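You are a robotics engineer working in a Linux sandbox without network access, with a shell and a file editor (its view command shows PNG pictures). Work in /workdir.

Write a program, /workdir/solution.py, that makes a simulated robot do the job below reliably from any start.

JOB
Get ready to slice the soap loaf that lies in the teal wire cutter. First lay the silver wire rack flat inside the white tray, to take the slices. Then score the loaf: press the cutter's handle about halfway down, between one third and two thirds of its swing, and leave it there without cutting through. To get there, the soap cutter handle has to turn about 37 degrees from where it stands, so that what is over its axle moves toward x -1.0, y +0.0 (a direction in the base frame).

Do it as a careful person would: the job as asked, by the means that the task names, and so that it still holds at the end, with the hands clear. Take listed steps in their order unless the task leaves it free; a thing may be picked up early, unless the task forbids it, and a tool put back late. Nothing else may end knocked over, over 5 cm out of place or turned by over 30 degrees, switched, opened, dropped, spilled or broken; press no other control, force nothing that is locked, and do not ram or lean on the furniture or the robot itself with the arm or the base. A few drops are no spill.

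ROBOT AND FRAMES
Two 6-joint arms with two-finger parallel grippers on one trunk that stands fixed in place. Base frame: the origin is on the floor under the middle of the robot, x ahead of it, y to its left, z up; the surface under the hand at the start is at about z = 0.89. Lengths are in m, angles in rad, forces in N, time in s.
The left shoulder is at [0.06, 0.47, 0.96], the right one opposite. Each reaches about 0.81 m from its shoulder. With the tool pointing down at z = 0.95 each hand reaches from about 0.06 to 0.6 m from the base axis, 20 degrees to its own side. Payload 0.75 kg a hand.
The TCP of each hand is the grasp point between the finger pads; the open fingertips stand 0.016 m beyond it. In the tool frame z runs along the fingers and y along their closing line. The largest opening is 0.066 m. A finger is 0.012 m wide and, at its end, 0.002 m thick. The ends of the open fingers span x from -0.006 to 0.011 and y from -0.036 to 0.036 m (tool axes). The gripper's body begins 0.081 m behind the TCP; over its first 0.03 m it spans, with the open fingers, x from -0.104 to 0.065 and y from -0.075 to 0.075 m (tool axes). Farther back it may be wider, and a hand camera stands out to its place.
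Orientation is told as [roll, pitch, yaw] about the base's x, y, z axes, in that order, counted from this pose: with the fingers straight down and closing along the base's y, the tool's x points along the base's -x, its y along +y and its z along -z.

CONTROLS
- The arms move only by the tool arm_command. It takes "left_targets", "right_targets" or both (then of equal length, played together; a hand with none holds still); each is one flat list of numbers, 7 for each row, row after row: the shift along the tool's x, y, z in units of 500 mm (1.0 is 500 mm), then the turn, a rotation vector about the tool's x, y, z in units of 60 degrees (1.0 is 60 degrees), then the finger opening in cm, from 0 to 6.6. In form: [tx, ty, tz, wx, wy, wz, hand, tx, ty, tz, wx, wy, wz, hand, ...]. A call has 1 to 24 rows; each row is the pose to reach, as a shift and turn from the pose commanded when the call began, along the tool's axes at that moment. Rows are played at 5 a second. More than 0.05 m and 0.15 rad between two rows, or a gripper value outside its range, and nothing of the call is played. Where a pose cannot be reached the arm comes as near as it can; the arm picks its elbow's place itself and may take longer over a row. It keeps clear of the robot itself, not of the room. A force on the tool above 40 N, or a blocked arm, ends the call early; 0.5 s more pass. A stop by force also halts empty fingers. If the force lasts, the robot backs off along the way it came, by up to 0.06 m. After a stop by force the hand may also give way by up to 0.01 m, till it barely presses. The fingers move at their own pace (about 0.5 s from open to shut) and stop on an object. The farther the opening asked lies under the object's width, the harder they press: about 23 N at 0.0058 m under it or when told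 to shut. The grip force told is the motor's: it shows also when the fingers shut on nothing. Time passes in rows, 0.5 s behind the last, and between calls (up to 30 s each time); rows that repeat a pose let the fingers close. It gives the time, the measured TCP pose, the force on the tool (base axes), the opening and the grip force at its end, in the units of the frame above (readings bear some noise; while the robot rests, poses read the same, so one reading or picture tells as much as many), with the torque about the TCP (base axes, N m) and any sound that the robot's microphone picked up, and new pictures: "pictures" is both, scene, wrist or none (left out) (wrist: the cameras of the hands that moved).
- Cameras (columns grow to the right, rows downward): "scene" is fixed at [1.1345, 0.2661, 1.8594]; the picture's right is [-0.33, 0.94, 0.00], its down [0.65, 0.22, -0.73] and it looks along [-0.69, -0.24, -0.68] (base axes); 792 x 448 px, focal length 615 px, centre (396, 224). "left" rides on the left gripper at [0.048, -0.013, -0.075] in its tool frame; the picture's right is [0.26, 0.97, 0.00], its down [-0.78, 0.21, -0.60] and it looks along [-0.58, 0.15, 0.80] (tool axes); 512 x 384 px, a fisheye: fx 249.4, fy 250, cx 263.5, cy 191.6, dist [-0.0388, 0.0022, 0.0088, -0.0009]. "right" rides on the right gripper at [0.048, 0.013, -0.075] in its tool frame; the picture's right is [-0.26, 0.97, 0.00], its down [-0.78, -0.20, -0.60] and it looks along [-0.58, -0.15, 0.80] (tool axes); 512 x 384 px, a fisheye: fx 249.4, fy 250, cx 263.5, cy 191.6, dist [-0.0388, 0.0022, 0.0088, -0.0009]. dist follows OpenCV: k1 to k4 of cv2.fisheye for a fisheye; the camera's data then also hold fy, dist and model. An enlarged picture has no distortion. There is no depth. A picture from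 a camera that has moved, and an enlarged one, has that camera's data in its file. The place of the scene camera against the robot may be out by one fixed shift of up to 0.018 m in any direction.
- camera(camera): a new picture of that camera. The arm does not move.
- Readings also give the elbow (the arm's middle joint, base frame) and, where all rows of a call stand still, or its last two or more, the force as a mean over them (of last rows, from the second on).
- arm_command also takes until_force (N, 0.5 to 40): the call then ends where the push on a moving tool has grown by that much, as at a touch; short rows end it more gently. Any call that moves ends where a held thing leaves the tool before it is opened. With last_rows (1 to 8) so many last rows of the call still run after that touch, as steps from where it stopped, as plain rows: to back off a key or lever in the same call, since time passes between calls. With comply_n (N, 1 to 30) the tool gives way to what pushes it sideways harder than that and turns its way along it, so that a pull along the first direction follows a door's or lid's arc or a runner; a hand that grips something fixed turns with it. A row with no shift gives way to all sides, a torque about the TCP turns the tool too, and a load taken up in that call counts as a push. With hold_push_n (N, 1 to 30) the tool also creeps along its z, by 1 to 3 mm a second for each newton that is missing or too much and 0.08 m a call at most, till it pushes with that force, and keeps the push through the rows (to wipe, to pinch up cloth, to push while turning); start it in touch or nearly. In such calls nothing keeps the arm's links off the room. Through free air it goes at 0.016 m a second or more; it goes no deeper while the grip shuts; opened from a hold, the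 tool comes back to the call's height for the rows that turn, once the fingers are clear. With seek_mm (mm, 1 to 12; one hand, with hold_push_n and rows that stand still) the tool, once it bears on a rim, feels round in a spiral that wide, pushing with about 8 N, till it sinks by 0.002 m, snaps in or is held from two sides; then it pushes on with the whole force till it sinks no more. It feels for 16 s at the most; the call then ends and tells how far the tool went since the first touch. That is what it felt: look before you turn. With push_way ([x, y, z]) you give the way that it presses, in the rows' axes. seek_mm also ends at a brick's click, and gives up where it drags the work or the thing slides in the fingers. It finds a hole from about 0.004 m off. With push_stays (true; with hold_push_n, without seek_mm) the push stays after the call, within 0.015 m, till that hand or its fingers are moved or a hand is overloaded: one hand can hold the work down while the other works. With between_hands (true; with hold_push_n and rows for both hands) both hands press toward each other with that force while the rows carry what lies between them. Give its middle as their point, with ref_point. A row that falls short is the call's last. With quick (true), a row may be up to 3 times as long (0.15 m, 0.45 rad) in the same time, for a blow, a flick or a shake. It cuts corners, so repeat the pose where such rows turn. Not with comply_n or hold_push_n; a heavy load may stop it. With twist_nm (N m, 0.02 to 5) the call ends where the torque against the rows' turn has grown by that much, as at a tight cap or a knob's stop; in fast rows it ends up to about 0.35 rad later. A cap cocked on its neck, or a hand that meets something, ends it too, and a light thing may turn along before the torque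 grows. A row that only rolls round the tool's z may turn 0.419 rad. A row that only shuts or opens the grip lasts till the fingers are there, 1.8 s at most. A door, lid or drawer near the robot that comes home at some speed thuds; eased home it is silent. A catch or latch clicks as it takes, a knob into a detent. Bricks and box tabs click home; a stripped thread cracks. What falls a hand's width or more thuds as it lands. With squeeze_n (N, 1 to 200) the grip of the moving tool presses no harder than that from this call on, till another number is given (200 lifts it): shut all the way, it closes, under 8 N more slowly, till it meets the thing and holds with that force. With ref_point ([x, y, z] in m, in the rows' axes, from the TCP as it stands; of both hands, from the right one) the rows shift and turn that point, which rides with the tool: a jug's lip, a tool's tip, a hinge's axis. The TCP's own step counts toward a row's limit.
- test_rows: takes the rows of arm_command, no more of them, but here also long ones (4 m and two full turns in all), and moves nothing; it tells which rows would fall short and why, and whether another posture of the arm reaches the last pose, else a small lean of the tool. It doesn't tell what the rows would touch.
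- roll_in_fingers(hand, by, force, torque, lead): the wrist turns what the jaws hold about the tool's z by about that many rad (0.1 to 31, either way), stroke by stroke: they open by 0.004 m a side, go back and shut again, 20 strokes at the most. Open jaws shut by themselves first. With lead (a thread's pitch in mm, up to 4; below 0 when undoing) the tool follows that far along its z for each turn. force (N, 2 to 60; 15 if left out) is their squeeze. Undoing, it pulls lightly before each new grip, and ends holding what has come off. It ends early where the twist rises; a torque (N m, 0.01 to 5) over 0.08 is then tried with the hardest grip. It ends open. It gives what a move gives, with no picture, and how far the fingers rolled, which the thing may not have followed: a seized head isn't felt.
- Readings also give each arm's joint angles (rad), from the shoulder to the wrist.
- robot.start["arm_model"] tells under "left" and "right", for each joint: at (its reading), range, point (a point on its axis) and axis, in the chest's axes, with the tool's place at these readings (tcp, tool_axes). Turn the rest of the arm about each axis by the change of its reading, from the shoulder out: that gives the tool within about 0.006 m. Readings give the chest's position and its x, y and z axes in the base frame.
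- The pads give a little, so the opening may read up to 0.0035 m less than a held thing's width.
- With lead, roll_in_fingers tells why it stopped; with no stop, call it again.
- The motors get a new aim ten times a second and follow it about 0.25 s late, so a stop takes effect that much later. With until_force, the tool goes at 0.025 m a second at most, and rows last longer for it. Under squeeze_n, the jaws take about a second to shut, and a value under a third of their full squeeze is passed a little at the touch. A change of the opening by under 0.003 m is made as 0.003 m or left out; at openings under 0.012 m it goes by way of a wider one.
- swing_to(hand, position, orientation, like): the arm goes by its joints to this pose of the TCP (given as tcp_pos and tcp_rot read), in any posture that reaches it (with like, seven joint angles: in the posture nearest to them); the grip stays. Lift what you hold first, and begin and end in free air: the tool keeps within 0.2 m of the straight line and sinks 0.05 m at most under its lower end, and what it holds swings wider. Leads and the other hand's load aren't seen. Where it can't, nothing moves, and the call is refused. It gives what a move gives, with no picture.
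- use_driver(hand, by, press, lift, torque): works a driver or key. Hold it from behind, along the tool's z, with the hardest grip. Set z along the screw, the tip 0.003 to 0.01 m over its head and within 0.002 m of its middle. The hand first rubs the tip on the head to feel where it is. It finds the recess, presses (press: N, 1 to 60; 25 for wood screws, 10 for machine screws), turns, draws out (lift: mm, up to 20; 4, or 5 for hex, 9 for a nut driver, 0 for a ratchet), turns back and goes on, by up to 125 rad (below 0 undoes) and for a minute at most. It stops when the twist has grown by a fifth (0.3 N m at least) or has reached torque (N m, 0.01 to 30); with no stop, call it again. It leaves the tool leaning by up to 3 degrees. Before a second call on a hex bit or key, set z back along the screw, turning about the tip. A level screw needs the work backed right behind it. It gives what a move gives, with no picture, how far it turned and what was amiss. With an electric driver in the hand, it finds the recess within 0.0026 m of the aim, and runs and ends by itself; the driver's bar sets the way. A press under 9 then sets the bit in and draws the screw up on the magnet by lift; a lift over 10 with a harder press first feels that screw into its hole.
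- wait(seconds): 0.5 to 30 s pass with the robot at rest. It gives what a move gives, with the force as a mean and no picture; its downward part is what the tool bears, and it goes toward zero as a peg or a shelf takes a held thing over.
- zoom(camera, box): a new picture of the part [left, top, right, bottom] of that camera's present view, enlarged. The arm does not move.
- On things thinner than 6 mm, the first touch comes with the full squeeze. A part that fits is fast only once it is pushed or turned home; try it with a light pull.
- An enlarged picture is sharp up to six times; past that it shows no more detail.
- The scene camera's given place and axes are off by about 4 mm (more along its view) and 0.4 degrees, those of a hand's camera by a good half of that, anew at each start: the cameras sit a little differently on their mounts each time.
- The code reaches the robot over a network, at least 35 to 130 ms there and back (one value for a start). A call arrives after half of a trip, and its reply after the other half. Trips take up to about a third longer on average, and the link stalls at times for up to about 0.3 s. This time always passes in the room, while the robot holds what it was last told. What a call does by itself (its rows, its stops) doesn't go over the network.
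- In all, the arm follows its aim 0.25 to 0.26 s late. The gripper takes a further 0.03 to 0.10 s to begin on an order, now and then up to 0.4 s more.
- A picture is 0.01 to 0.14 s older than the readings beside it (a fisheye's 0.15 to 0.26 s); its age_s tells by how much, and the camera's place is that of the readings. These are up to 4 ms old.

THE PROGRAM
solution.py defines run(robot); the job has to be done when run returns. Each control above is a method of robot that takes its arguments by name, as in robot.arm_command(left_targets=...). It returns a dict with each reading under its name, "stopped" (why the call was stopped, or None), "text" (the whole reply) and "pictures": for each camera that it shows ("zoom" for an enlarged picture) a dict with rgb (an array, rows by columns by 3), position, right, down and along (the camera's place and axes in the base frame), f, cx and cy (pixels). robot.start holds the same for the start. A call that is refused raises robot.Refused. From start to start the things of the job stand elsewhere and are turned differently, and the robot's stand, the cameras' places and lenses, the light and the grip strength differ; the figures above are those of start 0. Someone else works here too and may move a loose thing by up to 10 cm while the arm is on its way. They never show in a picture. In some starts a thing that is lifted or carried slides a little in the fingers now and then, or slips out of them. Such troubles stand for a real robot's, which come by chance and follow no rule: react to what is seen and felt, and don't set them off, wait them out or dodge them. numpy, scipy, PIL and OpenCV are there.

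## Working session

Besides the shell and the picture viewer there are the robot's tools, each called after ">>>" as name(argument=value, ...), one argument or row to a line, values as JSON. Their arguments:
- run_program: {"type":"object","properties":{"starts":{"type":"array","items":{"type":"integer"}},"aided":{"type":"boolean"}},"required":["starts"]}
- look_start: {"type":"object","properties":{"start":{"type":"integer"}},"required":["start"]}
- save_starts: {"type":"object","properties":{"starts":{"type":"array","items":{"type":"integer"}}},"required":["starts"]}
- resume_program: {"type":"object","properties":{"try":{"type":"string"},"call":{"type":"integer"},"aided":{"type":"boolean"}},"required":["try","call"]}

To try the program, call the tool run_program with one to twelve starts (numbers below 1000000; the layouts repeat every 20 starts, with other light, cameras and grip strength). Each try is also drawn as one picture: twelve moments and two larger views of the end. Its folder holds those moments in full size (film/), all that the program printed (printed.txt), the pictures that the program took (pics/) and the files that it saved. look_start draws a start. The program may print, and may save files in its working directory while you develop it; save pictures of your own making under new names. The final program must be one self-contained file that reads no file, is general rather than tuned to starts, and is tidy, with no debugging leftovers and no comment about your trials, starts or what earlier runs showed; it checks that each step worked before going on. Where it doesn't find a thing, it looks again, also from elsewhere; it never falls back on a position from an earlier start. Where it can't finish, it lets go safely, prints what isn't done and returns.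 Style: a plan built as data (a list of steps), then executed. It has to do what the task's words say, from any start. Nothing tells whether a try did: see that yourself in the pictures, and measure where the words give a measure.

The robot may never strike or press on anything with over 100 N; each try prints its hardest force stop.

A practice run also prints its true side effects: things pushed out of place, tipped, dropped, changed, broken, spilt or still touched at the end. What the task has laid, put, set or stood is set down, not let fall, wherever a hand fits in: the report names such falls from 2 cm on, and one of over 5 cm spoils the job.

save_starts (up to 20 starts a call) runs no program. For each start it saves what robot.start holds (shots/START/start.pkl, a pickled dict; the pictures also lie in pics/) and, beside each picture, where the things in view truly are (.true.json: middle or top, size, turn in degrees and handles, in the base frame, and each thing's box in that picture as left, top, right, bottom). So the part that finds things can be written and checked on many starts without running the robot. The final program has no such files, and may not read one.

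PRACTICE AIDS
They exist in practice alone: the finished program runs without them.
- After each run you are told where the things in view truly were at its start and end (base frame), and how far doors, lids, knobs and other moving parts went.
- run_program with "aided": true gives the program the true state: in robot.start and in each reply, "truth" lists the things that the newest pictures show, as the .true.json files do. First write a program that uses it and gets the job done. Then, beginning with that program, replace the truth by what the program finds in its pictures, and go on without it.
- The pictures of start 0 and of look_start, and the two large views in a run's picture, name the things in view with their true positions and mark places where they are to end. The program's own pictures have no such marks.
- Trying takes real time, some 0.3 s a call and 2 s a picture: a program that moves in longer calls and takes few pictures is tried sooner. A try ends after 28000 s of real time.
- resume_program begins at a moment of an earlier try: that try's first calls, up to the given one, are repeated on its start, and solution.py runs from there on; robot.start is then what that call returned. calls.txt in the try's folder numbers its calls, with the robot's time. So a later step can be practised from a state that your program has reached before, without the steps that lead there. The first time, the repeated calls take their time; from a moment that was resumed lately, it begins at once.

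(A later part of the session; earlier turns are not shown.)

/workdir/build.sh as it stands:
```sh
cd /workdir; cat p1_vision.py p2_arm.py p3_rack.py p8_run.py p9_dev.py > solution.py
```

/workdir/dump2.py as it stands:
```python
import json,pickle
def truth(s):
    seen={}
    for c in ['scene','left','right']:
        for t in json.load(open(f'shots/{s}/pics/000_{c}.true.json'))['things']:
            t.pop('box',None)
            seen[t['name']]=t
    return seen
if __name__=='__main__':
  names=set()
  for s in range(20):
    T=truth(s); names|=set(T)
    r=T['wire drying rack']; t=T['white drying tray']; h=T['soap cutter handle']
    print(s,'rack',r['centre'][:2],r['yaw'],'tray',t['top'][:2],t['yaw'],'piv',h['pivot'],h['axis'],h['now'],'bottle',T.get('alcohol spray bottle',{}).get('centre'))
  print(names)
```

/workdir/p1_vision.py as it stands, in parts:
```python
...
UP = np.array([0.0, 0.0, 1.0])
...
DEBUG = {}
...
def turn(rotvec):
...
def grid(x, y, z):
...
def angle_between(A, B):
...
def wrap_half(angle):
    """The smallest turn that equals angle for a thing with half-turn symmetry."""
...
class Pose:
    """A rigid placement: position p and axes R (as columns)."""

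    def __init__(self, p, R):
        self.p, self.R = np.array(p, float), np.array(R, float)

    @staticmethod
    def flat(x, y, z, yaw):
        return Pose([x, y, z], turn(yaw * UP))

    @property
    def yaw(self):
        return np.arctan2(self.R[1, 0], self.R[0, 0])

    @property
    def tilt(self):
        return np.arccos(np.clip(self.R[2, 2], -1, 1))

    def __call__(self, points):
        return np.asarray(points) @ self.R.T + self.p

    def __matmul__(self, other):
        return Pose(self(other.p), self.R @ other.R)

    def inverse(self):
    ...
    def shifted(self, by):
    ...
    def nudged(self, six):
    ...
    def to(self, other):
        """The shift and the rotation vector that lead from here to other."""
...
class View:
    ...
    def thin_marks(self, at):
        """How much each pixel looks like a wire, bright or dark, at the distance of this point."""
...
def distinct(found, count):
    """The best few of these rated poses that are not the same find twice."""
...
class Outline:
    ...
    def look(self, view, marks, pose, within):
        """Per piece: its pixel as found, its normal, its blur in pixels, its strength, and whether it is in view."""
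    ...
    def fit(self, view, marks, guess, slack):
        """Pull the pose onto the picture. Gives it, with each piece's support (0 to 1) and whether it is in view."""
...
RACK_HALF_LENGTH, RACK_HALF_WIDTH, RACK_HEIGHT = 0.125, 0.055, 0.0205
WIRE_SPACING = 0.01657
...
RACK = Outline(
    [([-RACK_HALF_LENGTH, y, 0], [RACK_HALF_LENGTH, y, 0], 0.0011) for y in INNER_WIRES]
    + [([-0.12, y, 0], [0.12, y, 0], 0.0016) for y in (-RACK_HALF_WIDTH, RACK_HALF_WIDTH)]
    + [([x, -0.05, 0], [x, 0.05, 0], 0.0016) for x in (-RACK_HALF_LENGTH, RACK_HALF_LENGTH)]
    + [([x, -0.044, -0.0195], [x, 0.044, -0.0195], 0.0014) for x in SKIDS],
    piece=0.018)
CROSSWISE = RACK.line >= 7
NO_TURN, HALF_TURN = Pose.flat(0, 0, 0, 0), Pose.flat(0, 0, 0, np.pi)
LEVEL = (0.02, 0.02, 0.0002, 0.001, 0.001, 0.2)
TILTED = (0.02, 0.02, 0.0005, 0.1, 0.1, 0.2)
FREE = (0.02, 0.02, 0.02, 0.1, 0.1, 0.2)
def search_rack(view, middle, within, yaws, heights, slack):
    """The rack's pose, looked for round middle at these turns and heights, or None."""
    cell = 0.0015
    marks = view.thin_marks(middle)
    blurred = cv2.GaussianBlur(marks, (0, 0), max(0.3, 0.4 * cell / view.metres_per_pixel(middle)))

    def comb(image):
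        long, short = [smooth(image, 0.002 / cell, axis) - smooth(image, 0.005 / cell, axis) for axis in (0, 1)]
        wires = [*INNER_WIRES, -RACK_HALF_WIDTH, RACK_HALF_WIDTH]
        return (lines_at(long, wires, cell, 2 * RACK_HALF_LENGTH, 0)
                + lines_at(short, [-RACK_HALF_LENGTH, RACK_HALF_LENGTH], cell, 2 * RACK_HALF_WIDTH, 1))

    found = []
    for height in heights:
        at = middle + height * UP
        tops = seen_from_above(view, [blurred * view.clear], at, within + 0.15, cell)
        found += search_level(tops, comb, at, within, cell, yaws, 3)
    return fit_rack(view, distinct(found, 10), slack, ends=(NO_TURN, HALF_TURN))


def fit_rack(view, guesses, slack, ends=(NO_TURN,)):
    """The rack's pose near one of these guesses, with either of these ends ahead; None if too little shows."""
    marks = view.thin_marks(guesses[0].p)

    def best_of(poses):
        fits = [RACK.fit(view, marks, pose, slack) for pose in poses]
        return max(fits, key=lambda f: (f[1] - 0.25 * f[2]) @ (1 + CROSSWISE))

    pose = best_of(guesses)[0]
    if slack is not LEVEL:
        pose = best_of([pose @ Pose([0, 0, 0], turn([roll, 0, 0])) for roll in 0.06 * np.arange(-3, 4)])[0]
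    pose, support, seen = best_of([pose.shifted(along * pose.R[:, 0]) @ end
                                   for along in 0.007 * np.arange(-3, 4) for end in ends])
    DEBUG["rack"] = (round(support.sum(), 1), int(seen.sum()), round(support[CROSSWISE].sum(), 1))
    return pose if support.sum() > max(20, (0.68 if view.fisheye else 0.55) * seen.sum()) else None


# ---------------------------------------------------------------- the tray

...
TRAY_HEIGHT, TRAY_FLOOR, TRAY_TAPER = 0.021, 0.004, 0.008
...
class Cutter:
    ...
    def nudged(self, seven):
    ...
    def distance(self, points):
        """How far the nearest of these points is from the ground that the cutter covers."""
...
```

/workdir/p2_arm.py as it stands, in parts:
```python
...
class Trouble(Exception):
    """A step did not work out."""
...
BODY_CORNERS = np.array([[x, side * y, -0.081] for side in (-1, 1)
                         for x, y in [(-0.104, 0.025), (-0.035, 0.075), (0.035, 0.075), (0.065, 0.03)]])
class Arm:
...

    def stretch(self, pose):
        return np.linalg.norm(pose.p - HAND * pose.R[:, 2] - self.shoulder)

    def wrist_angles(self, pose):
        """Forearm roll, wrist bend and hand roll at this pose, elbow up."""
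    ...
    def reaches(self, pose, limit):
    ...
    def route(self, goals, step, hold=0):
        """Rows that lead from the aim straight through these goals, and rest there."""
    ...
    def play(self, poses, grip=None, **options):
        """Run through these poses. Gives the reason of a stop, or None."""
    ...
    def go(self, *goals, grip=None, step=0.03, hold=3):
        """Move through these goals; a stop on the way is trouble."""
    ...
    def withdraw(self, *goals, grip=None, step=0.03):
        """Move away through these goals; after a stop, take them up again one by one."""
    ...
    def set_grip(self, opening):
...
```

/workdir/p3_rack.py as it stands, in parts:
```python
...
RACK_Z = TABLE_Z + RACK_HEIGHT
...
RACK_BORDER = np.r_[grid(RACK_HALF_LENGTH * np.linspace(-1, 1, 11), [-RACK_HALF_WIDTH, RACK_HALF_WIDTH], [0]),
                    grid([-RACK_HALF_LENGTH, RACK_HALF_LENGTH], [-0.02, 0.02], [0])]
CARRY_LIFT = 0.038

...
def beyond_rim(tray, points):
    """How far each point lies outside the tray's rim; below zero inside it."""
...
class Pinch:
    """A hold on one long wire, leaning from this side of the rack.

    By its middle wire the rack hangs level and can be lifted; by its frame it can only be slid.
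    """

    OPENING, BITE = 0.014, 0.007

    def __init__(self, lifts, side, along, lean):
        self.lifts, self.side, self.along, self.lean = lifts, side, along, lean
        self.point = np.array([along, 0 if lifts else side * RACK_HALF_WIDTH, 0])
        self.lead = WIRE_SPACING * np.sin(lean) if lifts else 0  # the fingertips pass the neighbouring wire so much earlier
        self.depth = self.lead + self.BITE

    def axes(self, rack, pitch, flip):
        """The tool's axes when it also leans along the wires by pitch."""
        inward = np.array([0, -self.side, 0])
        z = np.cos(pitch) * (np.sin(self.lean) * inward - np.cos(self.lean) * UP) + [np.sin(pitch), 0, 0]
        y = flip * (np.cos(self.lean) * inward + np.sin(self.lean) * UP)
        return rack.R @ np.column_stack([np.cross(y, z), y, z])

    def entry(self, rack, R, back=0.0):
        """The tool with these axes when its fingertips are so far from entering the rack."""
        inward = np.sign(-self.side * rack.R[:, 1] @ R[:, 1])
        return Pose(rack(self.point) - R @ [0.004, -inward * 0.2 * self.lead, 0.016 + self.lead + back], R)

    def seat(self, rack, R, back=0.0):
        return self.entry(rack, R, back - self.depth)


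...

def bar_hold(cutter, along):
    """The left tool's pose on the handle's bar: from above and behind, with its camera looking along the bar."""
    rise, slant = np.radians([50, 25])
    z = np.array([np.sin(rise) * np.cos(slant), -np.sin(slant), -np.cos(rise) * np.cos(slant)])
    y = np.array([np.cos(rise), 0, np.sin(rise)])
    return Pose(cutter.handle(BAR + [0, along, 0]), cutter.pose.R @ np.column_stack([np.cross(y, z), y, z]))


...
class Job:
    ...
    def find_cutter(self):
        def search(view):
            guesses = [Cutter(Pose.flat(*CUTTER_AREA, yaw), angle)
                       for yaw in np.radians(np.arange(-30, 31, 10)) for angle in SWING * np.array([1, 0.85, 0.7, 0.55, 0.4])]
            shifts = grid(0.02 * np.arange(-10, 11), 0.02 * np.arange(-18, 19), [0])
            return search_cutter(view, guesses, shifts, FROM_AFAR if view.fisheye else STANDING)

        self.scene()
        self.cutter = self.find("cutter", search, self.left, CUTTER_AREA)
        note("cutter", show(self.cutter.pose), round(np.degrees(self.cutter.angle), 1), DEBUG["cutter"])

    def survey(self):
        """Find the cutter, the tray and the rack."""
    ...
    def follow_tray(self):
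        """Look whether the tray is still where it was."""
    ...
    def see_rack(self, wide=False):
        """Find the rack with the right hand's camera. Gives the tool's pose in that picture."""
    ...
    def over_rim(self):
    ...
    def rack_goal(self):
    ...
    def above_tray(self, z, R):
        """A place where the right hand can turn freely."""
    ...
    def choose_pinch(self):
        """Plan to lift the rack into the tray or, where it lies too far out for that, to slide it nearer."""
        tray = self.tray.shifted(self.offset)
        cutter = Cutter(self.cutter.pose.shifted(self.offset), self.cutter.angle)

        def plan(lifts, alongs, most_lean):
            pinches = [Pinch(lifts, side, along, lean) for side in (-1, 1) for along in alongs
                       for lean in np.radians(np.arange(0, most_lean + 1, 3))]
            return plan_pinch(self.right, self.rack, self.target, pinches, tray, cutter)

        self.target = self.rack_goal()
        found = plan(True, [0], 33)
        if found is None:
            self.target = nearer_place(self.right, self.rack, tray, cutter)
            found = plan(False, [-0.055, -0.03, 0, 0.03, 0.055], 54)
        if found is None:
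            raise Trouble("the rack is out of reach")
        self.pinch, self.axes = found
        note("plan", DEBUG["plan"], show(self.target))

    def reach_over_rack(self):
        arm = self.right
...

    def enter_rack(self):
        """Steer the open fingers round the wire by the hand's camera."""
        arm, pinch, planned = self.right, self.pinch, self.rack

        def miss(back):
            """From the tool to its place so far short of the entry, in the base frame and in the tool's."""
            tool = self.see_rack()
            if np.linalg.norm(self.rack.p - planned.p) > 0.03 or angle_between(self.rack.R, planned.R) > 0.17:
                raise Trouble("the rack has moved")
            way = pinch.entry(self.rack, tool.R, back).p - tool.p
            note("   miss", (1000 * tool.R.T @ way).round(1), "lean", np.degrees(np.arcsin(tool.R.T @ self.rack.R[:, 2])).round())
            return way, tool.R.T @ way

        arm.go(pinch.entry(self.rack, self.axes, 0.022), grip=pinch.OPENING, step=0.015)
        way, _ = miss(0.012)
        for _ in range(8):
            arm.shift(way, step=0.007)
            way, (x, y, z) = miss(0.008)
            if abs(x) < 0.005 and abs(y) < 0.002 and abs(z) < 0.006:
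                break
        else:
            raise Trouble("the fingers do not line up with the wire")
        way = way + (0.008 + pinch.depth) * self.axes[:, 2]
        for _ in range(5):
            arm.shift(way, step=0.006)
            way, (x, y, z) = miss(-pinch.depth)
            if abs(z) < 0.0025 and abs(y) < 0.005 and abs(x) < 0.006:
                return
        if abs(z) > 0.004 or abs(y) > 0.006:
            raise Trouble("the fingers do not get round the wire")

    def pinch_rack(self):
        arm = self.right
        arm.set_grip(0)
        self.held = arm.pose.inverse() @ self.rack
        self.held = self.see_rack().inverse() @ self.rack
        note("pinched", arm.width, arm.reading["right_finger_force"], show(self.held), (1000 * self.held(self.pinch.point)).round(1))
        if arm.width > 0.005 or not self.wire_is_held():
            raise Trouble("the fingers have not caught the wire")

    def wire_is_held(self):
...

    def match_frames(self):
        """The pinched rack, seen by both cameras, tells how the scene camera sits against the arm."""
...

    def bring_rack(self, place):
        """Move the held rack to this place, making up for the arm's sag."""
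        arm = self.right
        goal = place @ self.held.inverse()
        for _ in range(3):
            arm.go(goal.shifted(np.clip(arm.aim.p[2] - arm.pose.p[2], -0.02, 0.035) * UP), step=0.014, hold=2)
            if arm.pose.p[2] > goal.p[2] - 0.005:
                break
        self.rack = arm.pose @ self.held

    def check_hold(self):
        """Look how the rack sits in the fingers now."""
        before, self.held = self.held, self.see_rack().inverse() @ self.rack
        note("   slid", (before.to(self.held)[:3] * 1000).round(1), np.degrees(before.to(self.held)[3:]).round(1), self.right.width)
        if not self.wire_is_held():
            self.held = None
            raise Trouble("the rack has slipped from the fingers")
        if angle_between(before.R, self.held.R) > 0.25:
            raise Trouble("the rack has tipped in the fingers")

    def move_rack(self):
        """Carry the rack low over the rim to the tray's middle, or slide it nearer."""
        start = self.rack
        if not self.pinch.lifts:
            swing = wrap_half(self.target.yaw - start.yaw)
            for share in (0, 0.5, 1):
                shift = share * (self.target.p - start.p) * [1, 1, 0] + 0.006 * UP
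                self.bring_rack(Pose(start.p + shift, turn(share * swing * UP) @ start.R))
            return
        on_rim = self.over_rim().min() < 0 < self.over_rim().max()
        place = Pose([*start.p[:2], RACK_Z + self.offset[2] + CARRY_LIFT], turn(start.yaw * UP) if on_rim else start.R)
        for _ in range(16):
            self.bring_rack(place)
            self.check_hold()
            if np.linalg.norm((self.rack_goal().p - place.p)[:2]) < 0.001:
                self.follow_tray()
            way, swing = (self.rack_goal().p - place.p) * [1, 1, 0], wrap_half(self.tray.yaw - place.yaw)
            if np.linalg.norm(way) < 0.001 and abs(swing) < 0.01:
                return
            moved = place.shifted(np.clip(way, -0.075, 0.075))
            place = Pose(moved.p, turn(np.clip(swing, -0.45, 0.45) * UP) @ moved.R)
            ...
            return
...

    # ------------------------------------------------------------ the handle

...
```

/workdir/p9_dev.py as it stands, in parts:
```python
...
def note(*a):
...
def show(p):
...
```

```bash
cd /workdir && cp p3_rack.py p3_old2.txt && cp p1_vision.py p1_old2.txt && python - <<'EOF'
import re
s=open('p1_vision.py').read()
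s=s.replace('''NO_TURN, HALF_TURN = Pose.flat(0, 0, 0, 0), Pose.flat(0, 0, 0, np.pi)
''','''LOOKALIKES = [Pose.flat(along, 0, 0, end) for along in 0.007 * np.arange(-3, 4) for end in (0, np.pi)]
''')
s=s.replace("return fit_rack(view, distinct(found, 10), slack, ends=(NO_TURN, HALF_TURN))","return fit_rack(view, distinct(found, 10), slack, LOOKALIKES, least=20)")
a=s.index("def fit_rack(");b=s.index("# ---------------------------------------------------------------- the tray")
s=s[:a]+'''def fit_rack(view, guesses, slack, lookalikes=(), least=12):
    """The rack's pose near one of these guesses or their lookalikes; None if too little of it shows."""
    marks = view.thin_marks(guesses[0].p)

    def best_of(poses):
        fits = [RACK.fit(view, marks, pose, slack) for pose in poses]
        return max(fits, key=lambda f: (f[1] - 0.25 * f[2]) @ (1 + CROSSWISE))

    pose, support, seen = best_of(guesses)
    if slack is not LEVEL:
        pose, support, seen = best_of([pose @ Pose([0, 0, 0], turn([roll, 0, 0])) for roll in 0.06 * np.arange(-3, 4)])
    if lookalikes:
        pose, support, seen = best_of([pose @ other for other in lookalikes])
    DEBUG["rack"] = (round(support.sum(), 1), int(seen.sum()), round(support[CROSSWISE].sum(), 1), int(seen[CROSSWISE].sum()))
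    wires_show = support.sum() > max(least, (0.68 if view.fisheye else 0.55) * seen.sum())
    ends_show = support[CROSSWISE].sum() >= 0.35 * (seen[CROSSWISE].sum() - 3)
    return pose if wires_show and ends_show else None


'''+s[b:]
open('p1_vision.py','w').write(s)

s=open('p3_rack.py').read()
s=s.replace("CARRY_LIFT = 0.038","CARRY_LIFT = 0.035\nLEAST_WIRE_WIDTH = 0.001")
a=s.index("    OPENING, BITE = 0.014, 0.007");b=s.index("def bar_hold(")
s=s[:a]+'''    BITE = 0.007

    def __init__(self, lifts, side, along, lean):
        self.lifts, self.side, self.along, self.lean = lifts, side, along, lean
        self.point = np.array([along, 0 if lifts else side * RACK_HALF_WIDTH, 0])
        self.opening = 0.013 if lifts else 0.02
        self.depth = self.BITE + lifts * WIRE_SPACING * np.sin(lean)  # how far the fingertips pass the first wire they meet

    def axes(self, rack, pitch, flip):
        """The tool's axes when it also leans along the wires by pitch."""
        inward = np.array([0, -self.side, 0])
        z = np.cos(pitch) * (np.sin(self.lean) * inward - np.cos(self.lean) * UP) + [np.sin(pitch), 0, 0]
        y = flip * (np.cos(self.lean) * inward + np.sin(self.lean) * UP)
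        return rack.R @ np.column_stack([np.cross(y, z), y, z])

    def seat(self, rack, R, back=0.0):
        """The tool with these axes when it is so far short of having the wire between its fingertips."""
        return Pose(rack(self.point) - R @ [0.004, 0, 0.016 - self.BITE + back], R)

    def swung(self, held, rotvec):
        """The rack's place in the tool, turned about the pinched point (in the rack's axes)."""
        return held @ Pose(self.point - turn(rotvec) @ self.point, turn(rotvec))

    def squared(self, held):
        """The rack's place in the tool once the squeeze has rolled it square to the fingers."""
        return self.swung(held, [np.arctan(held.R[1, 2] / held.R[1, 1]), 0, 0])


def plan_pinch(arm, rack, goal, pinches, tray, cutter):
    """The most upright of these pinches that takes the rack to its goal, with the tool's axes; or None."""
    options = []
    for pinch in pinches:
        on_rim = abs(beyond_rim(tray, rack(pinch.point))) < 0.015
        for pitch in np.radians(np.arange(-39, 40, 3)):
            cost = pitch ** 2 + 2 * pinch.lean ** 2 + 4 * abs(pinch.along) + on_rim
            options += [(cost, pinch, pitch, flip) for flip in (-1, 1)]
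    end = Pose.flat(*goal.p + CARRY_LIFT * UP, rack.yaw + wrap_half(goal.yaw - rack.yaw))
    best, least = None, np.inf
    for cost, pinch, pitch, flip in sorted(options, key=lambda o: o[0]):
        if cost > least:
            break
        seat = pinch.seat(rack, pinch.axes(rack, pitch, flip))
        if angle_between(seat.R, arm.aim.R) > 2 or angle_between(seat.R, arm.park.R) > 2.3:
            continue
        if not (arm.reaches(seat, 0.582) and arm.reaches(seat.shifted(-0.03 * seat.R[:, 2]), 0.592)):
            continue
        last = end @ pinch.squared(seat.inverse() @ rack).inverse()
        later = [seat.nudged(seat.to(last) / 2), last]
        headroom = rack.inverse()(seat(BODY_CORNERS))[:, 2].min()
        room = min(cutter.distance(pose(BODY_CORNERS)) for pose in [seat, *later])
        cost += 10 * max(0, 0.025 - headroom) + 10 * max(0, 0.04 - room) + 0.02 * abs(arm.wrist_angles(seat)[2])
        if cost < least and headroom > 0.008 and room > 0.01 and all(arm.reaches(pose, 0.61) for pose in later):
            best, least = (pinch, seat.R), cost
            DEBUG["plan"] = (pinch.lifts, pinch.side, pinch.along, round(np.degrees(pitch)), round(np.degrees(pinch.lean)), flip, round(headroom, 3), round(room, 3))
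    return best


def nearer_place(arm, rack, tray, cutter):
    """Where to slide the rack so that it can be lifted: nearer to the arm, clear of the tray and the cutter."""
    def room(pose):
        return np.array([beyond_rim(tray, pose(RACK_BORDER)).min() - 0.01, cutter.distance(pose(RACK_BORDER))])

    needed = np.minimum(room(rack) - 0.001, 0.02)
    best, least = rack, np.inf
    for shift in grid(0.01 * np.arange(-24, 1), 0.02 * np.arange(-3, 3), [0]):
        for swing in wrap_half(tray.yaw - rack.yaw) * np.array([0, 0.5, 1]):
            path = [Pose(rack.p + share * shift, turn(share * swing * UP) @ rack.R) for share in (0.25, 0.5, 0.75, 1)]
            reach = np.linalg.norm((path[-1].p - arm.shoulder)[:2])
            cost = max(reach, 0.56) + 0.2 * np.abs(shift).sum() + 0.02 * abs(swing)
            if cost < least and all((room(pose) >= needed).all() for pose in path):
                best, least = path[-1], cost
    return best


'''+s[b:]

a=s.index("        self.target = self.rack_goal()\n        found = plan(True");b=s.index("    def reach_over_rack")
s=s[:a].replace('''        def plan(lifts, alongs, most_lean):
            pinches = [Pinch(lifts, side, along, lean) for side in (-1, 1) for along in alongs
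                       for lean in np.radians(np.arange(0, most_lean + 1, 3))]
            return plan_pinch(self.right, self.rack, self.target, pinches, tray, cutter)
''','''        nearer = nearer_place(self.right, self.rack, tray, cutter)
''').replace("self.cutter.angle)\n\n        nearer","self.cutter.angle)\n        nearer").rstrip("\n")+'''
        for lifts, target, most_lean in [(True, self.rack_goal(), 15), (False, nearer, 54), (True, self.rack_goal(), 33)]:
            pinches = [Pinch(lifts, side, along, lean) for side in (-1, 1)
                       for along in ([0] if lifts else [-0.055, -0.03, 0, 0.03, 0.055])
                       for lean in np.radians(np.arange(0, most_lean + 1, 3))]
            worthwhile = lifts or np.linalg.norm(target.p - self.rack.p) > 0.035
            found = worthwhile and plan_pinch(self.right, self.rack, target, pinches, tray, cutter)
            if found:
                self.target, (self.pinch, self.axes) = target, found
                note("plan", DEBUG["plan"], show(self.target))
                return
        raise Trouble("the rack is out of reach")

'''+s[b:]

a=s.index("    def enter_rack(self):");b=s.index("    def match_frames(self):")
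s=s[:a]+'''    def enter_rack(self):
        """Steer the open fingers round the wire by the hand's camera."""
        arm, pinch, planned = self.right, self.pinch, self.rack
        hover = pinch.depth + 0.007
        arm.go(pinch.seat(self.rack, self.axes, hover + 0.012), grip=pinch.opening, step=0.015)
        for _ in range(18):
            tool = self.see_rack()
            if np.linalg.norm(self.rack.p - planned.p) > 0.03 or angle_between(self.rack.R, planned.R) > 0.17:
                raise Trouble("the rack has moved")
            x, y, z = tool.inverse()(pinch.seat(self.rack, tool.R).p)
            note("   miss", (1000 * np.array([x, y, z])).round(1), "lean", np.degrees(np.arcsin(tool.R.T @ self.rack.R[:, 2])).round())
            in_gap = abs(y) < pinch.opening / 2 - 0.001
            lined_up = abs(y) < pinch.opening / 5 and abs(x) < 0.005 and z < hover + 0.007
            if in_gap and abs(z) < 0.003 and abs(x) < 0.007:
                return
            if in_gap or z > pinch.depth + 0.003:
                advance = z if lined_up or z < pinch.BITE else max(z - hover, 0)
                arm.shift(tool.R @ [x, y, advance], step=0.006, hold=2)
            else:
                arm.shift((0.012 + max(-arm.sag, 0)) * UP, step=0.012, hold=2)
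        raise Trouble("the fingers do not get round the wire")

    def pinch_rack(self):
        arm = self.right
        arm.set_grip(0)
        self.held = arm.pose.inverse() @ self.rack
        self.check_hold()
        note("pinched", arm.width, arm.reading["right_finger_force"], show(self.held), (1000 * self.held(self.pinch.point)).round(1))

    def check_hold(self):
        """Feel whether the wire is between the fingers, and look how the rack sits in them."""
        arm, pinch = self.right, self.pinch
        if not LEAST_WIRE_WIDTH < arm.width < 0.005:
            raise Trouble("the wire is not between the fingers")
        view, tool = arm.look()
        seen = fit_rack(view, [tool @ pinch.swung(self.held, [0, tip, 0]) for tip in 0.1 * np.arange(-3, 4)], FREE)
        note("   hold", seen and show(seen), DEBUG["rack"])
        if seen:
            held = tool.inverse() @ seen
            slid = held(pinch.point) - self.held(pinch.point)
            note("   slid", (slid * 1000).round(1), np.degrees(self.held.to(held)[3:]).round(1), arm.width)
            if abs(held(pinch.point)[1]) < 0.004:
                self.held = held.shifted(-(slid @ held.R[:, 0]) * held.R[:, 0])  # bare wires do not show a shift along them
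        self.rack = arm.pose @ self.held

'''+s[b:]

a=s.index("    def bring_rack(self, place):");b=s.index("    # ------------------------------------------------------------ the handle")
s=s[:a]+'''    def bring_rack(self, place):
        """Move the held rack to this place in short legs, making up for the arm's sag on each."""
        arm = self.right
        start, goal = arm.aim, place @ self.held.inverse()
        way = start.to(goal)
        legs = 1 + int(np.linalg.norm(way[:2]) / 0.03)
        for leg in range(1, legs + 4):
            at = start.nudged(way * min(leg / legs, 1))
            arm.go(Pose([*at.p[:2], goal.p[2] + np.clip(arm.sag, 0, 0.035)], at.R), step=0.014, hold=1)
            if leg >= legs and arm.pose.p[2] > goal.p[2] - 0.005:
                break
        self.rack = arm.pose @ self.held

    def move_rack(self):
        if self.pinch.lifts:
            self.carry_rack()
        else:
            self.slide_rack()

    def slide_rack(self):
        """Draw the rack over the table to its nearer place, while the hand comes upright."""
        start, squared = self.rack, self.pinch.squared(self.held)
        swing = wrap_half(self.target.yaw - start.yaw)
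        roll = (self.held.inverse() @ squared).R
        for share in (0.25, 0.5, 0.75, 1):
            self.held = self.pinch.swung(self.held, Rotation.from_matrix(roll).as_rotvec() / 4)
            shift = share * (self.target.p - start.p) * [1, 1, 0] + 0.003 * UP
            self.bring_rack(Pose(start.p + shift, turn(share * swing * UP) @ start.R))

    def carry_rack(self):
        """Lift the rack and carry it level, low over the rim, to the tray's middle."""
        start, self.held = self.rack, self.pinch.squared(self.held)
        on_rim = self.over_rim().min() < 0 < self.over_rim().max()
        place = Pose([*start.p[:2], RACK_Z + self.offset[2] + CARRY_LIFT], turn(start.yaw * UP) if on_rim else start.R)
        for _ in range(16):
            self.bring_rack(place)
            self.check_hold()
            if angle_between(self.rack.R, place.R) > 0.1:
                self.bring_rack(place)
                self.check_hold()
            if angle_between(self.rack.R, place.R) > 0.17:
                raise Trouble("the rack does not hang level")
            if np.linalg.norm((self.rack_goal().p - place.p)[:2]) < 0.001:
                self.follow_tray()
            way, swing = (self.rack_goal().p - place.p) * [1, 1, 0], wrap_half(self.tray.yaw - place.yaw)
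            if np.linalg.norm(way) < 0.001 and abs(swing) < 0.01:
                return
            moved = place.shifted(np.clip(way, -0.075, 0.075))
            place = Pose(moved.p, turn(np.clip(swing, -0.45, 0.45) * UP) @ moved.R)
            if self.cutter.distance(place(RACK_BORDER) - self.offset) < 0.02 and np.linalg.norm(way) > 0.001:
                place = moved
        raise Trouble("the rack does not get over the tray")

    def lower_rack(self):
        """Go down till the rack stands: the hand stays behind its aim, or is a little under the floor's height."""
        arm = self.right
        self.rack = arm.pose @ self.held
        floor = RACK_Z + self.offset[2] + TRAY_FLOOR * (self.over_rim().max() < 0)
        for _ in range(7):
            height = (arm.pose @ self.held).p[2] - floor
            note("height", round(height, 4))
            if height < -0.006 or arm.sag < -0.018 or arm.width < LEAST_WIRE_WIDTH:
                break
            if arm.play(arm.route([arm.aim.shifted(-max(height + arm.sag, 0.007) * UP)], 0.007, 1)):
                break
        arm.play([Pose(arm.pose.p, arm.aim.R)] * 2)

    def leave_rack(self):
        """Set down what the right hand holds, open it and take it out of the way."""
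        arm = self.right
        if self.held is not None and arm.width > LEAST_WIRE_WIDTH:
            self.lower_rack()
        self.held = None
        if arm.grip == 0:
            arm.set_grip(0.01)
            if arm.width < 0.005:  # fingers that are wedged between two wires come free when shut
                arm.set_grip(0)
        if np.linalg.norm(arm.aim.p - arm.park.p) < 0.05:
            return
        out = Pose(arm.pose.p - 0.05 * arm.aim.R[:, 2] + 0.01 * UP, arm.aim.R)
        arm.withdraw(out, step=0.012)
        arm.withdraw(out.shifted(0.05 * UP), self.above_tray(1.08, out.R), self.above_tray(1.16, arm.park.R), arm.park)

'''+s[b:]
open('p3_rack.py','w').write(s)

s=open('p2_arm.py').read()
s=s.replace('''    def stretch(self, pose):''','''    @property
    def sag(self):
        """How far the tool is under its aim."""
        return self.aim.p[2] - self.pose.p[2]

    def stretch(self, pose):''')
open('p2_arm.py','w').write(s)
EOF
sh build.sh; sed -n '/def choose_pinch/,/def reach_over_rack/p' p3_rack.py; cat t6.py; cat t7.py | head -30
```

```text
    def choose_pinch(self):
        """Plan to lift the rack into the tray or, where it lies too far out for that, to slide it nearer."""
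        tray = self.tray.shifted(self.offset)
        cutter = Cutter(self.cutter.pose.shifted(self.offset), self.cutter.angle)
        nearer = nearer_place(self.right, self.rack, tray, cutter)
        for lifts, target, most_lean in [(True, self.rack_goal(), 15), (False, nearer, 54), (True, self.rack_goal(), 33)]:
            pinches = [Pinch(lifts, side, along, lean) for side in (-1, 1)
                       for along in ([0] if lifts else [-0.055, -0.03, 0, 0.03, 0.055])
                       for lean in np.radians(np.arange(0, most_lean + 1, 3))]
            worthwhile = lifts or np.linalg.norm(target.p - self.rack.p) > 0.035
            found = worthwhile and plan_pinch(self.right, self.rack, target, pinches, tray, cutter)
            if found:
                self.target, (self.pinch, self.axes) = target, found
                note("plan", DEBUG["plan"], show(self.target))
                return
        raise Trouble("the rack is out of reach")

    def reach_over_rack(self):
from solution import *
import pickle,time
from dump2 import truth
class Rb: pass
for s in range(20):
    rb=Rb(); rb.start=pickle.load(open(f'shots/{s}/start.pkl','rb')); j=Job(rb); T=truth(s); r=T['wire drying rack']; tr=T['white drying tray']
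    j.rack=Pose.flat(*r['centre'][:2],RACK_Z,np.radians(r['yaw'])); j.tray=Pose.flat(*tr['top'][:2],TRAY_Z,np.radians(tr['yaw'])); j.cutter=Cutter(Pose.flat(*T['soap cutter handle']['pivot'],0),SWING)
    t=time.time()
    for k in range(3):
        j.choose_pinch(); print(s,DEBUG['plan'],round(time.time()-t,1),'' if j.pinch.lifts else show(j.rack)+show(j.target))
        if j.pinch.lifts: break
        j.rack=j.target
from tv import *
import json
def teal(view):
    r,g,b=np.moveaxis(cv2.GaussianBlur(view.rgb.astype(np.float32),(0,0),0.6),-1,0)
    return (g-r>0.13*g+4)&(b-r>0.45*(g-r))&(b-r<1.45*(g-r))
def loadpic(f):
    d=json.load(open(f[:-4]+'.json')); d['rgb']=cv2.imread(f)[...,::-1]; return d
if __name__=='__main__':
  ims=[]
  for s in range(20):
    v=View(pickle.load(open(f'shots/{s}/start.pkl','rb'))['pictures']['scene']); m=teal(v)
    im=v.rgb//3; im[m]=v.rgb[m]; ims.append(im)
  for f in ['002_start0/pics/002_zoom','002_start0/pics/019_left','004_start13/pics/003_left','004_start13/pics/006_left','004_start13/pics/009_left','004_start13/pics/030_left','004_start13/pics/025_scene','004_start13/pics/032_scene']:
    v=View(loadpic('runs/'+f+'.png')); m=teal(v)
    im=v.rgb//3; im[m]=v.rgb[m]; ims.append(cv2.resize(im,(792,448)))
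  tile(ims,5,'m0.png',396)
```

```bash
cd /workdir && sh build.sh && python t6.py 2>&1 | cut -c1-200
```

```text
0 (True, -1, 0, -12, 12, 1, 0.059, 0.159) 0.0 
1 (False, -1, 0, -9, 15, -1, 0.062, 0.057) 0.1 [0.6970 -0.2530 0.9105 rpy [  0.   0. -92.]][0.5970 -0.3130 0.9105 rpy [  0.   0. -92.]]
1 (True, -1, 0, -3, 0, -1, 0.087, 0.097) 0.1 
2 (False, -1, 0, 0, 9, -1, 0.077, 0.093) 0.1 [0.6760 -0.2940 0.9105 rpy [  0.   0. -82.]][0.5960 -0.3140 0.9105 rpy [  0.   0. -90.]]
2 (True, -1, 0, 0, 0, -1, 0.09, 0.092) 0.1 
3 (True, 1, 0, 21, 15, 1, 0.037, 0.145) 0.0 
4 (True, 1, 0, 15, 15, 1, 0.051, 0.167) 0.0 
5 (False, -1, 0, 3, 30, 1, 0.039, 0.133) 0.2 [0.7060 -0.1470 0.9105 rpy [  0.   0. -53.]][0.5960 -0.2070 0.9105 rpy [  0.   0. -90.]]
5 (True, -1, 0, -6, 9, -1, 0.073, 0.102) 0.2 
6 (True, -1, 0, 24, 12, 1, 0.05, 0.14) 0.0 
7 (True, 1, 0, 9, 15, 1, 0.061, 0.146) 0.0 
8 (True, -1, 0, -21, 9, -1, 0.057, 0.109) 0.0 
9 (True, -1, 0, -9, 6, -1, 0.076, 0.107) 0.0 
10 (True, -1, 0, -9, 6, -1, 0.076, 0.073) 0.0 
11 (False, 1, 0.055, -24, 3, 1, 0.056, 0.075) 0.2 [0.6630 -0.0860 0.9105 rpy [   0.    0. -176.]][0.6630 -0.1460 0.9105 rpy [   0.    0. -176.]]
11 (True, 1, 0, -36, 6, 1, 0.034, 0.083) 0.2 
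12 (True, 1, 0, -21, 12, 1, 0.055, 0.054) 0.0 
13 (True, -1, 0, 24, 9, 1, 0.052, 0.108) 0.0 
14 (True, -1, 0, -9, 6, -1, 0.076, 0.051) 0.0 
15 (False, -1, 0, 15, 9, 1, 0.066, 0.14) 0.1 [0.7000 -0.3020 0.9105 rpy [  0.   0. -48.]][0.6000 -0.3220 0.9105 rpy [  0.   0. -90.]]
15 (True, -1, 0, -3, 0, -1, 0.087, 0.097) 0.1 
16 (True, -1, 0, -15, 0, -1, 0.071, 0.139) 0.0 
17 (True, -1, 0, -33, 15, -1, 0.033, 0.116) 0.1 
18 (True, -1, 0, -30, 0, -1, 0.047, 0.157) 0.0 
19 (False, -1, 0, 0, 6, -1, 0.082, 0.098) 0.1 [0.6680 -0.2930 0.9105 rpy [  0.   0. -76.]][0.5980 -0.3130 0.9105 rpy [  0.   0. -90.]]
19 (True, -1, 0, -3, 0, -1, 0.087, 0.097) 0.1 
```

>>> run_program(
  starts=[0,1,5,11],
)

```text
start 0: the program ran to its end; ended at 150 s after 90 calls; force stops 1, the hardest at 40 N; side effects: none; picture: runs/010_start0/film.png
truly, at the start (base frame, m): wire drying rack middle [0.649, -0.273, 0.901], turned -99.0 degrees; white drying tray top [0.39, -0.25, 0.894], turned 90.0 degrees; soap cutter handle middle [0.636, 0.15, 1.049], turned to 74.0 degrees (shut 0.0, open 74.0); alcohol spray bottle trigger middle [0.38, -0.559, 1.07], turned to -0.0 degrees (shut 0.0, open 20.0); alcohol spray bottle middle [0.38, -0.59, 1.002], turned -90.0 degrees; soap loaf middle [0.442, 0.554, 0.939], turned -166.0 degrees; soap loaf middle [0.471, 0.461, 0.939], turned -166.0 degrees; drying tray middle [0.39, -0.25, 0.901], turned 90.0 degrees; scrap tub middle [0.4, 0.79, 0.93], turned 93.0 degrees; soap loaf middle [0.519, 0.153, 0.954], turned 90.0 degrees
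truly, at the end (base frame, m): wire drying rack middle [0.389, -0.253, 0.905], turned -91.0 degrees; white drying tray top [0.39, -0.25, 0.894], turned 90.0 degrees; soap cutter handle middle [0.561, 0.15, 1.048], turned to 38.8 degrees (shut 0.0, open 74.0); alcohol spray bottle trigger middle [0.38, -0.559, 1.07], turned to -0.0 degrees (shut 0.0, open 20.0); eleventh wire peg middle [0.447, 0.298, 1.077], turned to -0.0 degrees (shut 0.0, open 360.0); alcohol spray bottle middle [0.38, -0.59, 1.002], turned -90.0 degrees; tenth wire peg middle [0.447, 0.27, 1.077], turned to -0.0 degrees (shut 0.0, open 360.0); ninth wire peg middle [0.447, 0.241, 1.077], turned to 0.0 degrees (shut 0.0, open 360.0); soap loaf middle [0.442, 0.554, 0.939], turned -166.0 degrees; soap loaf middle [0.471, 0.461, 0.939], turned -166.0 degrees; eighth wire peg middle [0.447, 0.213, 1.077], turned to -0.0 degrees (shut 0.0, open 360.0); seventh wire peg middle [0.447, 0.184, 1.077], turned to -0.0 degrees (shut 0.0, open 360.0); sixth wire peg middle [0.447, 0.155, 1.077], turned to 0.0 degrees (shut 0.0, open 360.0); drying tray middle [0.39, -0.25, 0.901], turned 90.0 degrees; fifth wire peg middle [0.447, 0.127, 1.077], turned to 0.0 degrees (shut 0.0, open 360.0); fourth wire peg middle [0.447, 0.098, 1.077], turned to -0.0 degrees (shut 0.0, open 360.0)
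truly, parts that move: soap cutter handle turns from 0 (shut) to 74 (open) degrees: 74 at the start, 38.6 to 74.6 on the way, 38.8 at the end; alcohol spray bottle trigger turns from 0 (shut) to 20 (open) degrees: -0 at the start, -0 to -0 on the way, -0 at the end; first wire peg turns from 0 (shut) to 360 (open) degrees: 0 at the start, 0 to 0 on the way, 0 at the end; kitchen scale tare button slides from 0 (shut) to 2 (open) mm: -0 at the start, -0 to -0 on the way, -0 at the end; tenth wire peg turns from 0 (shut) to 360 (open) degrees: -0 at the start, -0 to -0 on the way, -0 at the end; ninth wire peg turns from 0 (shut) to 360 (open) degrees: 0 at the start, 0 to 0 on the way, 0 at the end; eleventh wire peg turns from 0 (shut) to 360 (open) degrees: -0 at the start, -0 to -0 on the way, -0 at the end; eighth wire peg turns from 0 (shut) to 360 (open) degrees: -0 at the start, -0 to -0 on the way, -0 at the end
Trouble: the right arm was stopped: stopped in row 3 (right hand): the force on the tool passed its limit at 40 N (the readings are from after the stop); the commanded pose is now the measured one
Done: lay the wire rack flat inside the tray
Done: press the cutter's handle halfway down

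start 1: the program ran to its end; ended at 158 s after 92 calls; force stops 0; side effects: none; picture: runs/010_start1/film.png
truly, at the start (base frame, m): wire drying rack middle [0.697, -0.253, 0.901], turned -92.0 degrees; white drying tray top [0.39, -0.3, 0.894], turned 90.0 degrees; soap cutter handle middle [0.636, 0.1, 1.049], turned to 74.0 degrees (shut 0.0, open 74.0); alcohol spray bottle trigger middle [0.38, -0.609, 1.07], turned to -0.0 degrees (shut 0.0, open 20.0); soap loaf middle [0.442, 0.504, 0.939], turned -166.0 degrees; alcohol spray bottle middle [0.38, -0.64, 1.002], turned -90.0 degrees; soap loaf middle [0.471, 0.411, 0.939], turned -166.0 degrees; drying tray middle [0.39, -0.3, 0.901], turned 90.0 degrees; scrap tub middle [0.4, 0.74, 0.93], turned 93.0 degrees
truly, at the end (base frame, m): wire drying rack middle [0.393, -0.304, 0.905], turned -91.0 degrees; white drying tray top [0.39, -0.3, 0.894], turned 90.0 degrees; soap cutter handle middle [0.564, 0.1, 1.049], turned to 40.5 degrees (shut 0.0, open 74.0); alcohol spray bottle trigger middle [0.38, -0.609, 1.07], turned to -0.0 degrees (shut 0.0, open 20.0); alcohol spray bottle middle [0.38, -0.64, 1.002], turned -90.0 degrees; soap loaf middle [0.442, 0.504, 0.939], turned -166.0 degrees; tenth wire peg middle [0.451, 0.22, 1.081], turned to -0.0 degrees (shut 0.0, open 360.0); soap loaf middle [0.471, 0.411, 0.939], turned -166.0 degrees; ninth wire peg middle [0.451, 0.191, 1.081], turned to 0.0 degrees (shut 0.0, open 360.0); drying tray middle [0.39, -0.3, 0.901], turned 90.0 degrees; eighth wire peg middle [0.451, 0.163, 1.081], turned to -0.0 degrees (shut 0.0, open 360.0); seventh wire peg middle [0.451, 0.134, 1.081], turned to -0.0 degrees (shut 0.0,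 open 360.0); scrap tub middle [0.4, 0.74, 0.93], turned 93.0 degrees; sixth wire peg middle [0.451, 0.105, 1.081], turned to 0.0 degrees (shut 0.0, open 360.0)
truly, parts that move: soap cutter handle turns from 0 (shut) to 74 (open) degrees: 74 at the start, 40 to 74 on the way, 40.5 at the end; alcohol spray bottle trigger turns from 0 (shut) to 20 (open) degrees: -0 at the start, -0 to -0 on the way, -0 at the end; first wire peg turns from 0 (shut) to 360 (open) degrees: 0 at the start, 0 to 0 on the way, 0 at the end; second wire peg turns from 0 (shut) to 360 (open) degrees: -0 at the start, -0 to -0 on the way, -0 at the end; third wire peg turns from 0 (shut) to 360 (open) degrees: -0 at the start, -0 to -0 on the way, -0 at the end; fourth wire peg turns from 0 (shut) to 360 (open) degrees: -0 at the start, -0 to -0 on the way, -0 at the end; fifth wire peg turns from 0 (shut) to 360 (open) degrees: 0 at the start, 0 to 0 on the way, 0 at the end; ninth wire peg turns from 0 (shut) to 360 (open) degrees: 0 at the start, 0 to 0 on the way, 0 at the end
Done: lay the wire rack flat inside the tray
Done: press the cutter's handle halfway down

start 5: the program ran to its end; ended at 166 s after 103 calls; force stops 0; side effects: none; picture: runs/010_start5/film.png
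truly, at the start (base frame, m): wire drying rack middle [0.706, -0.147, 0.901], turned -53.0 degrees; white drying tray top [0.39, -0.2, 0.894], turned 90.0 degrees; soap cutter handle middle [0.636, 0.2, 1.049], turned to 74.0 degrees (shut 0.0, open 74.0); alcohol spray bottle trigger middle [0.38, -0.509, 1.07], turned to -0.0 degrees (shut 0.0, open 20.0); alcohol spray bottle middle [0.38, -0.54, 1.002], turned -90.0 degrees; soap loaf middle [0.471, 0.511, 0.939], turned -166.0 degrees; eleventh wire peg middle [0.559, 0.348, 1.138], turned to -0.0 degrees (shut 0.0, open 360.0); soap loaf middle [0.442, 0.604, 0.939], turned -166.0 degrees; tenth wire peg middle [0.559, 0.32, 1.138], turned to -0.0 degrees (shut 0.0, open 360.0); ninth wire peg middle [0.559, 0.291, 1.138], turned to 0.0 degrees (shut 0.0, open 360.0); eighth wire peg middle [0.559, 0.263, 1.138], turned to -0.0 degrees (shut 0.0, open 360.0); seventh wire peg middle [0.559, 0.234, 1.138], turned to -0.0 degrees (shut 0.0, open 360.0); sixth wire peg middle [0.559, 0.205, 1.138], turned to 0.0 degrees (shut 0.0, open 360.0); drying tray middle [0.39, -0.2, 0.901], turned 90.0 degrees; fifth wire peg middle [0.559, 0.177, 1.138], turned to 0.0 degrees (shut 0.0, open 360.0); soap loaf middle [0.519, 0.203, 0.954], turned 90.0 degrees
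truly, at the end (base frame, m): wire drying rack middle [0.393, -0.202, 0.905], turned -88.0 degrees; white drying tray top [0.39, -0.2, 0.894], turned 90.0 degrees; soap cutter handle middle [0.564, 0.2, 1.049], turned to 40.5 degrees (shut 0.0, open 74.0); alcohol spray bottle trigger middle [0.38, -0.509, 1.07], turned to -0.0 degrees (shut 0.0, open 20.0); eleventh wire peg middle [0.451, 0.348, 1.081], turned to -0.0 degrees (shut 0.0, open 360.0); alcohol spray bottle middle [0.38, -0.54, 1.002], turned -90.0 degrees; tenth wire peg middle [0.451, 0.32, 1.081], turned to -0.0 degrees (shut 0.0, open 360.0); ninth wire peg middle [0.451, 0.291, 1.081], turned to 0.0 degrees (shut 0.0, open 360.0); eighth wire peg middle [0.451, 0.263, 1.081], turned to -0.0 degrees (shut 0.0, open 360.0); seventh wire peg middle [0.451, 0.234, 1.081], turned to -0.0 degrees (shut 0.0, open 360.0); soap loaf middle [0.471, 0.511, 0.939], turned -166.0 degrees; sixth wire peg middle [0.451, 0.205, 1.081], turned to 0.0 degrees (shut 0.0, open 360.0); fifth wire peg middle [0.451, 0.177, 1.081], turned to 0.0 degrees (shut 0.0, open 360.0); fourth wire peg middle [0.451, 0.148, 1.081], turned to -0.0 degrees (shut 0.0, open 360.0); third wire peg middle [0.451, 0.12, 1.081], turned to -0.0 degrees (shut 0.0, open 360.0); drying tray middle [0.39, -0.2, 0.901], turned 90.0 degrees
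truly, parts that move: soap cutter handle turns from 0 (shut) to 74 (open) degrees: 74 at the start, 39.9 to 74.8 on the way, 40.5 at the end; alcohol spray bottle trigger turns from 0 (shut) to 20 (open) degrees: -0 at the start, -0 to -0 on the way, -0 at the end; eleventh wire peg turns from 0 (shut) to 360 (open) degrees: -0 at the start, -0 to -0 on the way, -0 at the end; tenth wire peg turns from 0 (shut) to 360 (open) degrees: -0 at the start, -0 to -0 on the way, -0 at the end; ninth wire peg turns from 0 (shut) to 360 (open) degrees: 0 at the start, 0 to 0 on the way, 0 at the end; eighth wire peg turns from 0 (shut) to 360 (open) degrees: -0 at the start, -0 to -0 on the way, -0 at the end; seventh wire peg turns from 0 (shut) to 360 (open) degrees: -0 at the start, -0 to -0 on the way, -0 at the end; sixth wire peg turns from 0 (shut) to 360 (open) degrees: 0 at the start, 0 to 0 on the way, 0 at the end
Done: lay the wire rack flat inside the tray
Done: press the cutter's handle halfway down

start 11: the program ran to its end; ended at 193 s after 114 calls; force stops 0; side effects: wire drying rack was let fall 2 cm into its place; picture: runs/010_start11/film.png
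truly, at the start (base frame, m): wire drying rack middle [0.663, -0.086, 0.901], turned -176.0 degrees; white drying tray top [0.39, -0.2, 0.894], turned 90.0 degrees; soap cutter handle middle [0.636, 0.2, 1.049], turned to 74.0 degrees (shut 0.0, open 74.0); alcohol spray bottle trigger middle [0.38, -0.509, 1.07], turned to -0.0 degrees (shut 0.0, open 20.0); alcohol spray bottle middle [0.38, -0.54, 1.002], turned -90.0 degrees; soap loaf middle [0.471, 0.511, 0.939], turned -166.0 degrees; eleventh wire peg middle [0.559, 0.348, 1.138], turned to -0.0 degrees (shut 0.0, open 360.0); soap loaf middle [0.442, 0.604, 0.939], turned -166.0 degrees; tenth wire peg middle [0.559, 0.32, 1.138], turned to -0.0 degrees (shut 0.0, open 360.0); eighth wire peg middle [0.559, 0.263, 1.138], turned to -0.0 degrees (shut 0.0, open 360.0); seventh wire peg middle [0.559, 0.234, 1.138], turned to -0.0 degrees (shut 0.0, open 360.0); drying tray middle [0.39, -0.2, 0.901], turned 90.0 degrees; soap loaf middle [0.519, 0.203, 0.954], turned 90.0 degrees; fourth wire peg middle [0.559, 0.148, 1.138], turned to -0.0 degrees (shut 0.0, open 360.0); wire soap cutter middle [0.474, 0.2, 0.922], turned 90.0 degrees; third wire peg middle [0.559, 0.12, 1.138], turned to -0.0 degrees (shut 0.0, open 360.0)
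truly, at the end (base frame, m): wire drying rack middle [0.423, -0.204, 0.905], turned -93.0 degrees; white drying tray top [0.39, -0.2, 0.894], turned 90.0 degrees; soap cutter handle middle [0.636, 0.2, 1.049], turned to 74.0 degrees (shut 0.0, open 74.0); alcohol spray bottle trigger middle [0.38, -0.509, 1.07], turned to -0.0 degrees (shut 0.0, open 20.0); alcohol spray bottle middle [0.38, -0.54, 1.002], turned -90.0 degrees; eleventh wire peg middle [0.559, 0.348, 1.138], turned to -0.0 degrees (shut 0.0, open 360.0); tenth wire peg middle [0.559, 0.32, 1.138], turned to -0.0 degrees (shut 0.0, open 360.0); soap loaf middle [0.471, 0.511, 0.939], turned -166.0 degrees; ninth wire peg middle [0.559, 0.291, 1.138], turned to 0.0 degrees (shut 0.0, open 360.0); soap loaf middle [0.442, 0.604, 0.939], turned -166.0 degrees; eighth wire peg middle [0.559, 0.263, 1.138], turned to -0.0 degrees (shut 0.0, open 360.0); seventh wire peg middle [0.559, 0.234, 1.138], turned to -0.0 degrees (shut 0.0, open 360.0); sixth wire peg middle [0.559, 0.205, 1.138], turned to 0.0 degrees (shut 0.0, open 360.0); fifth wire peg middle [0.559, 0.177, 1.138], turned to 0.0 degrees (shut 0.0, open 360.0); fourth wire peg middle [0.559, 0.148, 1.138], turned to -0.0 degrees (shut 0.0, open 360.0); drying tray middle [0.39, -0.2, 0.901], turned 90.0 degrees
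truly, parts that move: soap cutter handle turns from 0 (shut) to 74 (open) degrees: 74 at the start, 74 to 74 on the way, 74 at the end; alcohol spray bottle trigger turns from 0 (shut) to 20 (open) degrees: -0 at the start, -0 to -0 on the way, -0 at the end; eleventh wire peg turns from 0 (shut) to 360 (open) degrees: -0 at the start, -0 to -0 on the way, -0 at the end; tenth wire peg turns from 0 (shut) to 360 (open) degrees: -0 at the start, -0 to -0 on the way, -0 at the end; eighth wire peg turns from 0 (shut) to 360 (open) degrees: -0 at the start, -0 to -0 on the way, -0 at the end; seventh wire peg turns from 0 (shut) to 360 (open) degrees: -0 at the start, -0 to -0 on the way, -0 at the end; fourth wire peg turns from 0 (shut) to 360 (open) degrees: -0 at the start, -0 to -0 on the way, -0 at the end; third wire peg turns from 0 (shut) to 360 (open) degrees: -0 at the start, -0 to -0 on the way, -0 at the end
Trouble: the rack has moved
Trouble: the right arm was stopped: stopped in row 3 (right hand): the held thing left the tool; the commanded pose is now the measured one
Done: lay the wire rack flat inside the tray
Trouble: the hand's camera does not see the handle
Trouble: the fingers do not line up with the handle
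Trouble: the fingers do not line up with the handle
Trouble: the fingers do not line up with the handle
Not done: press the cutter's handle halfway down
```

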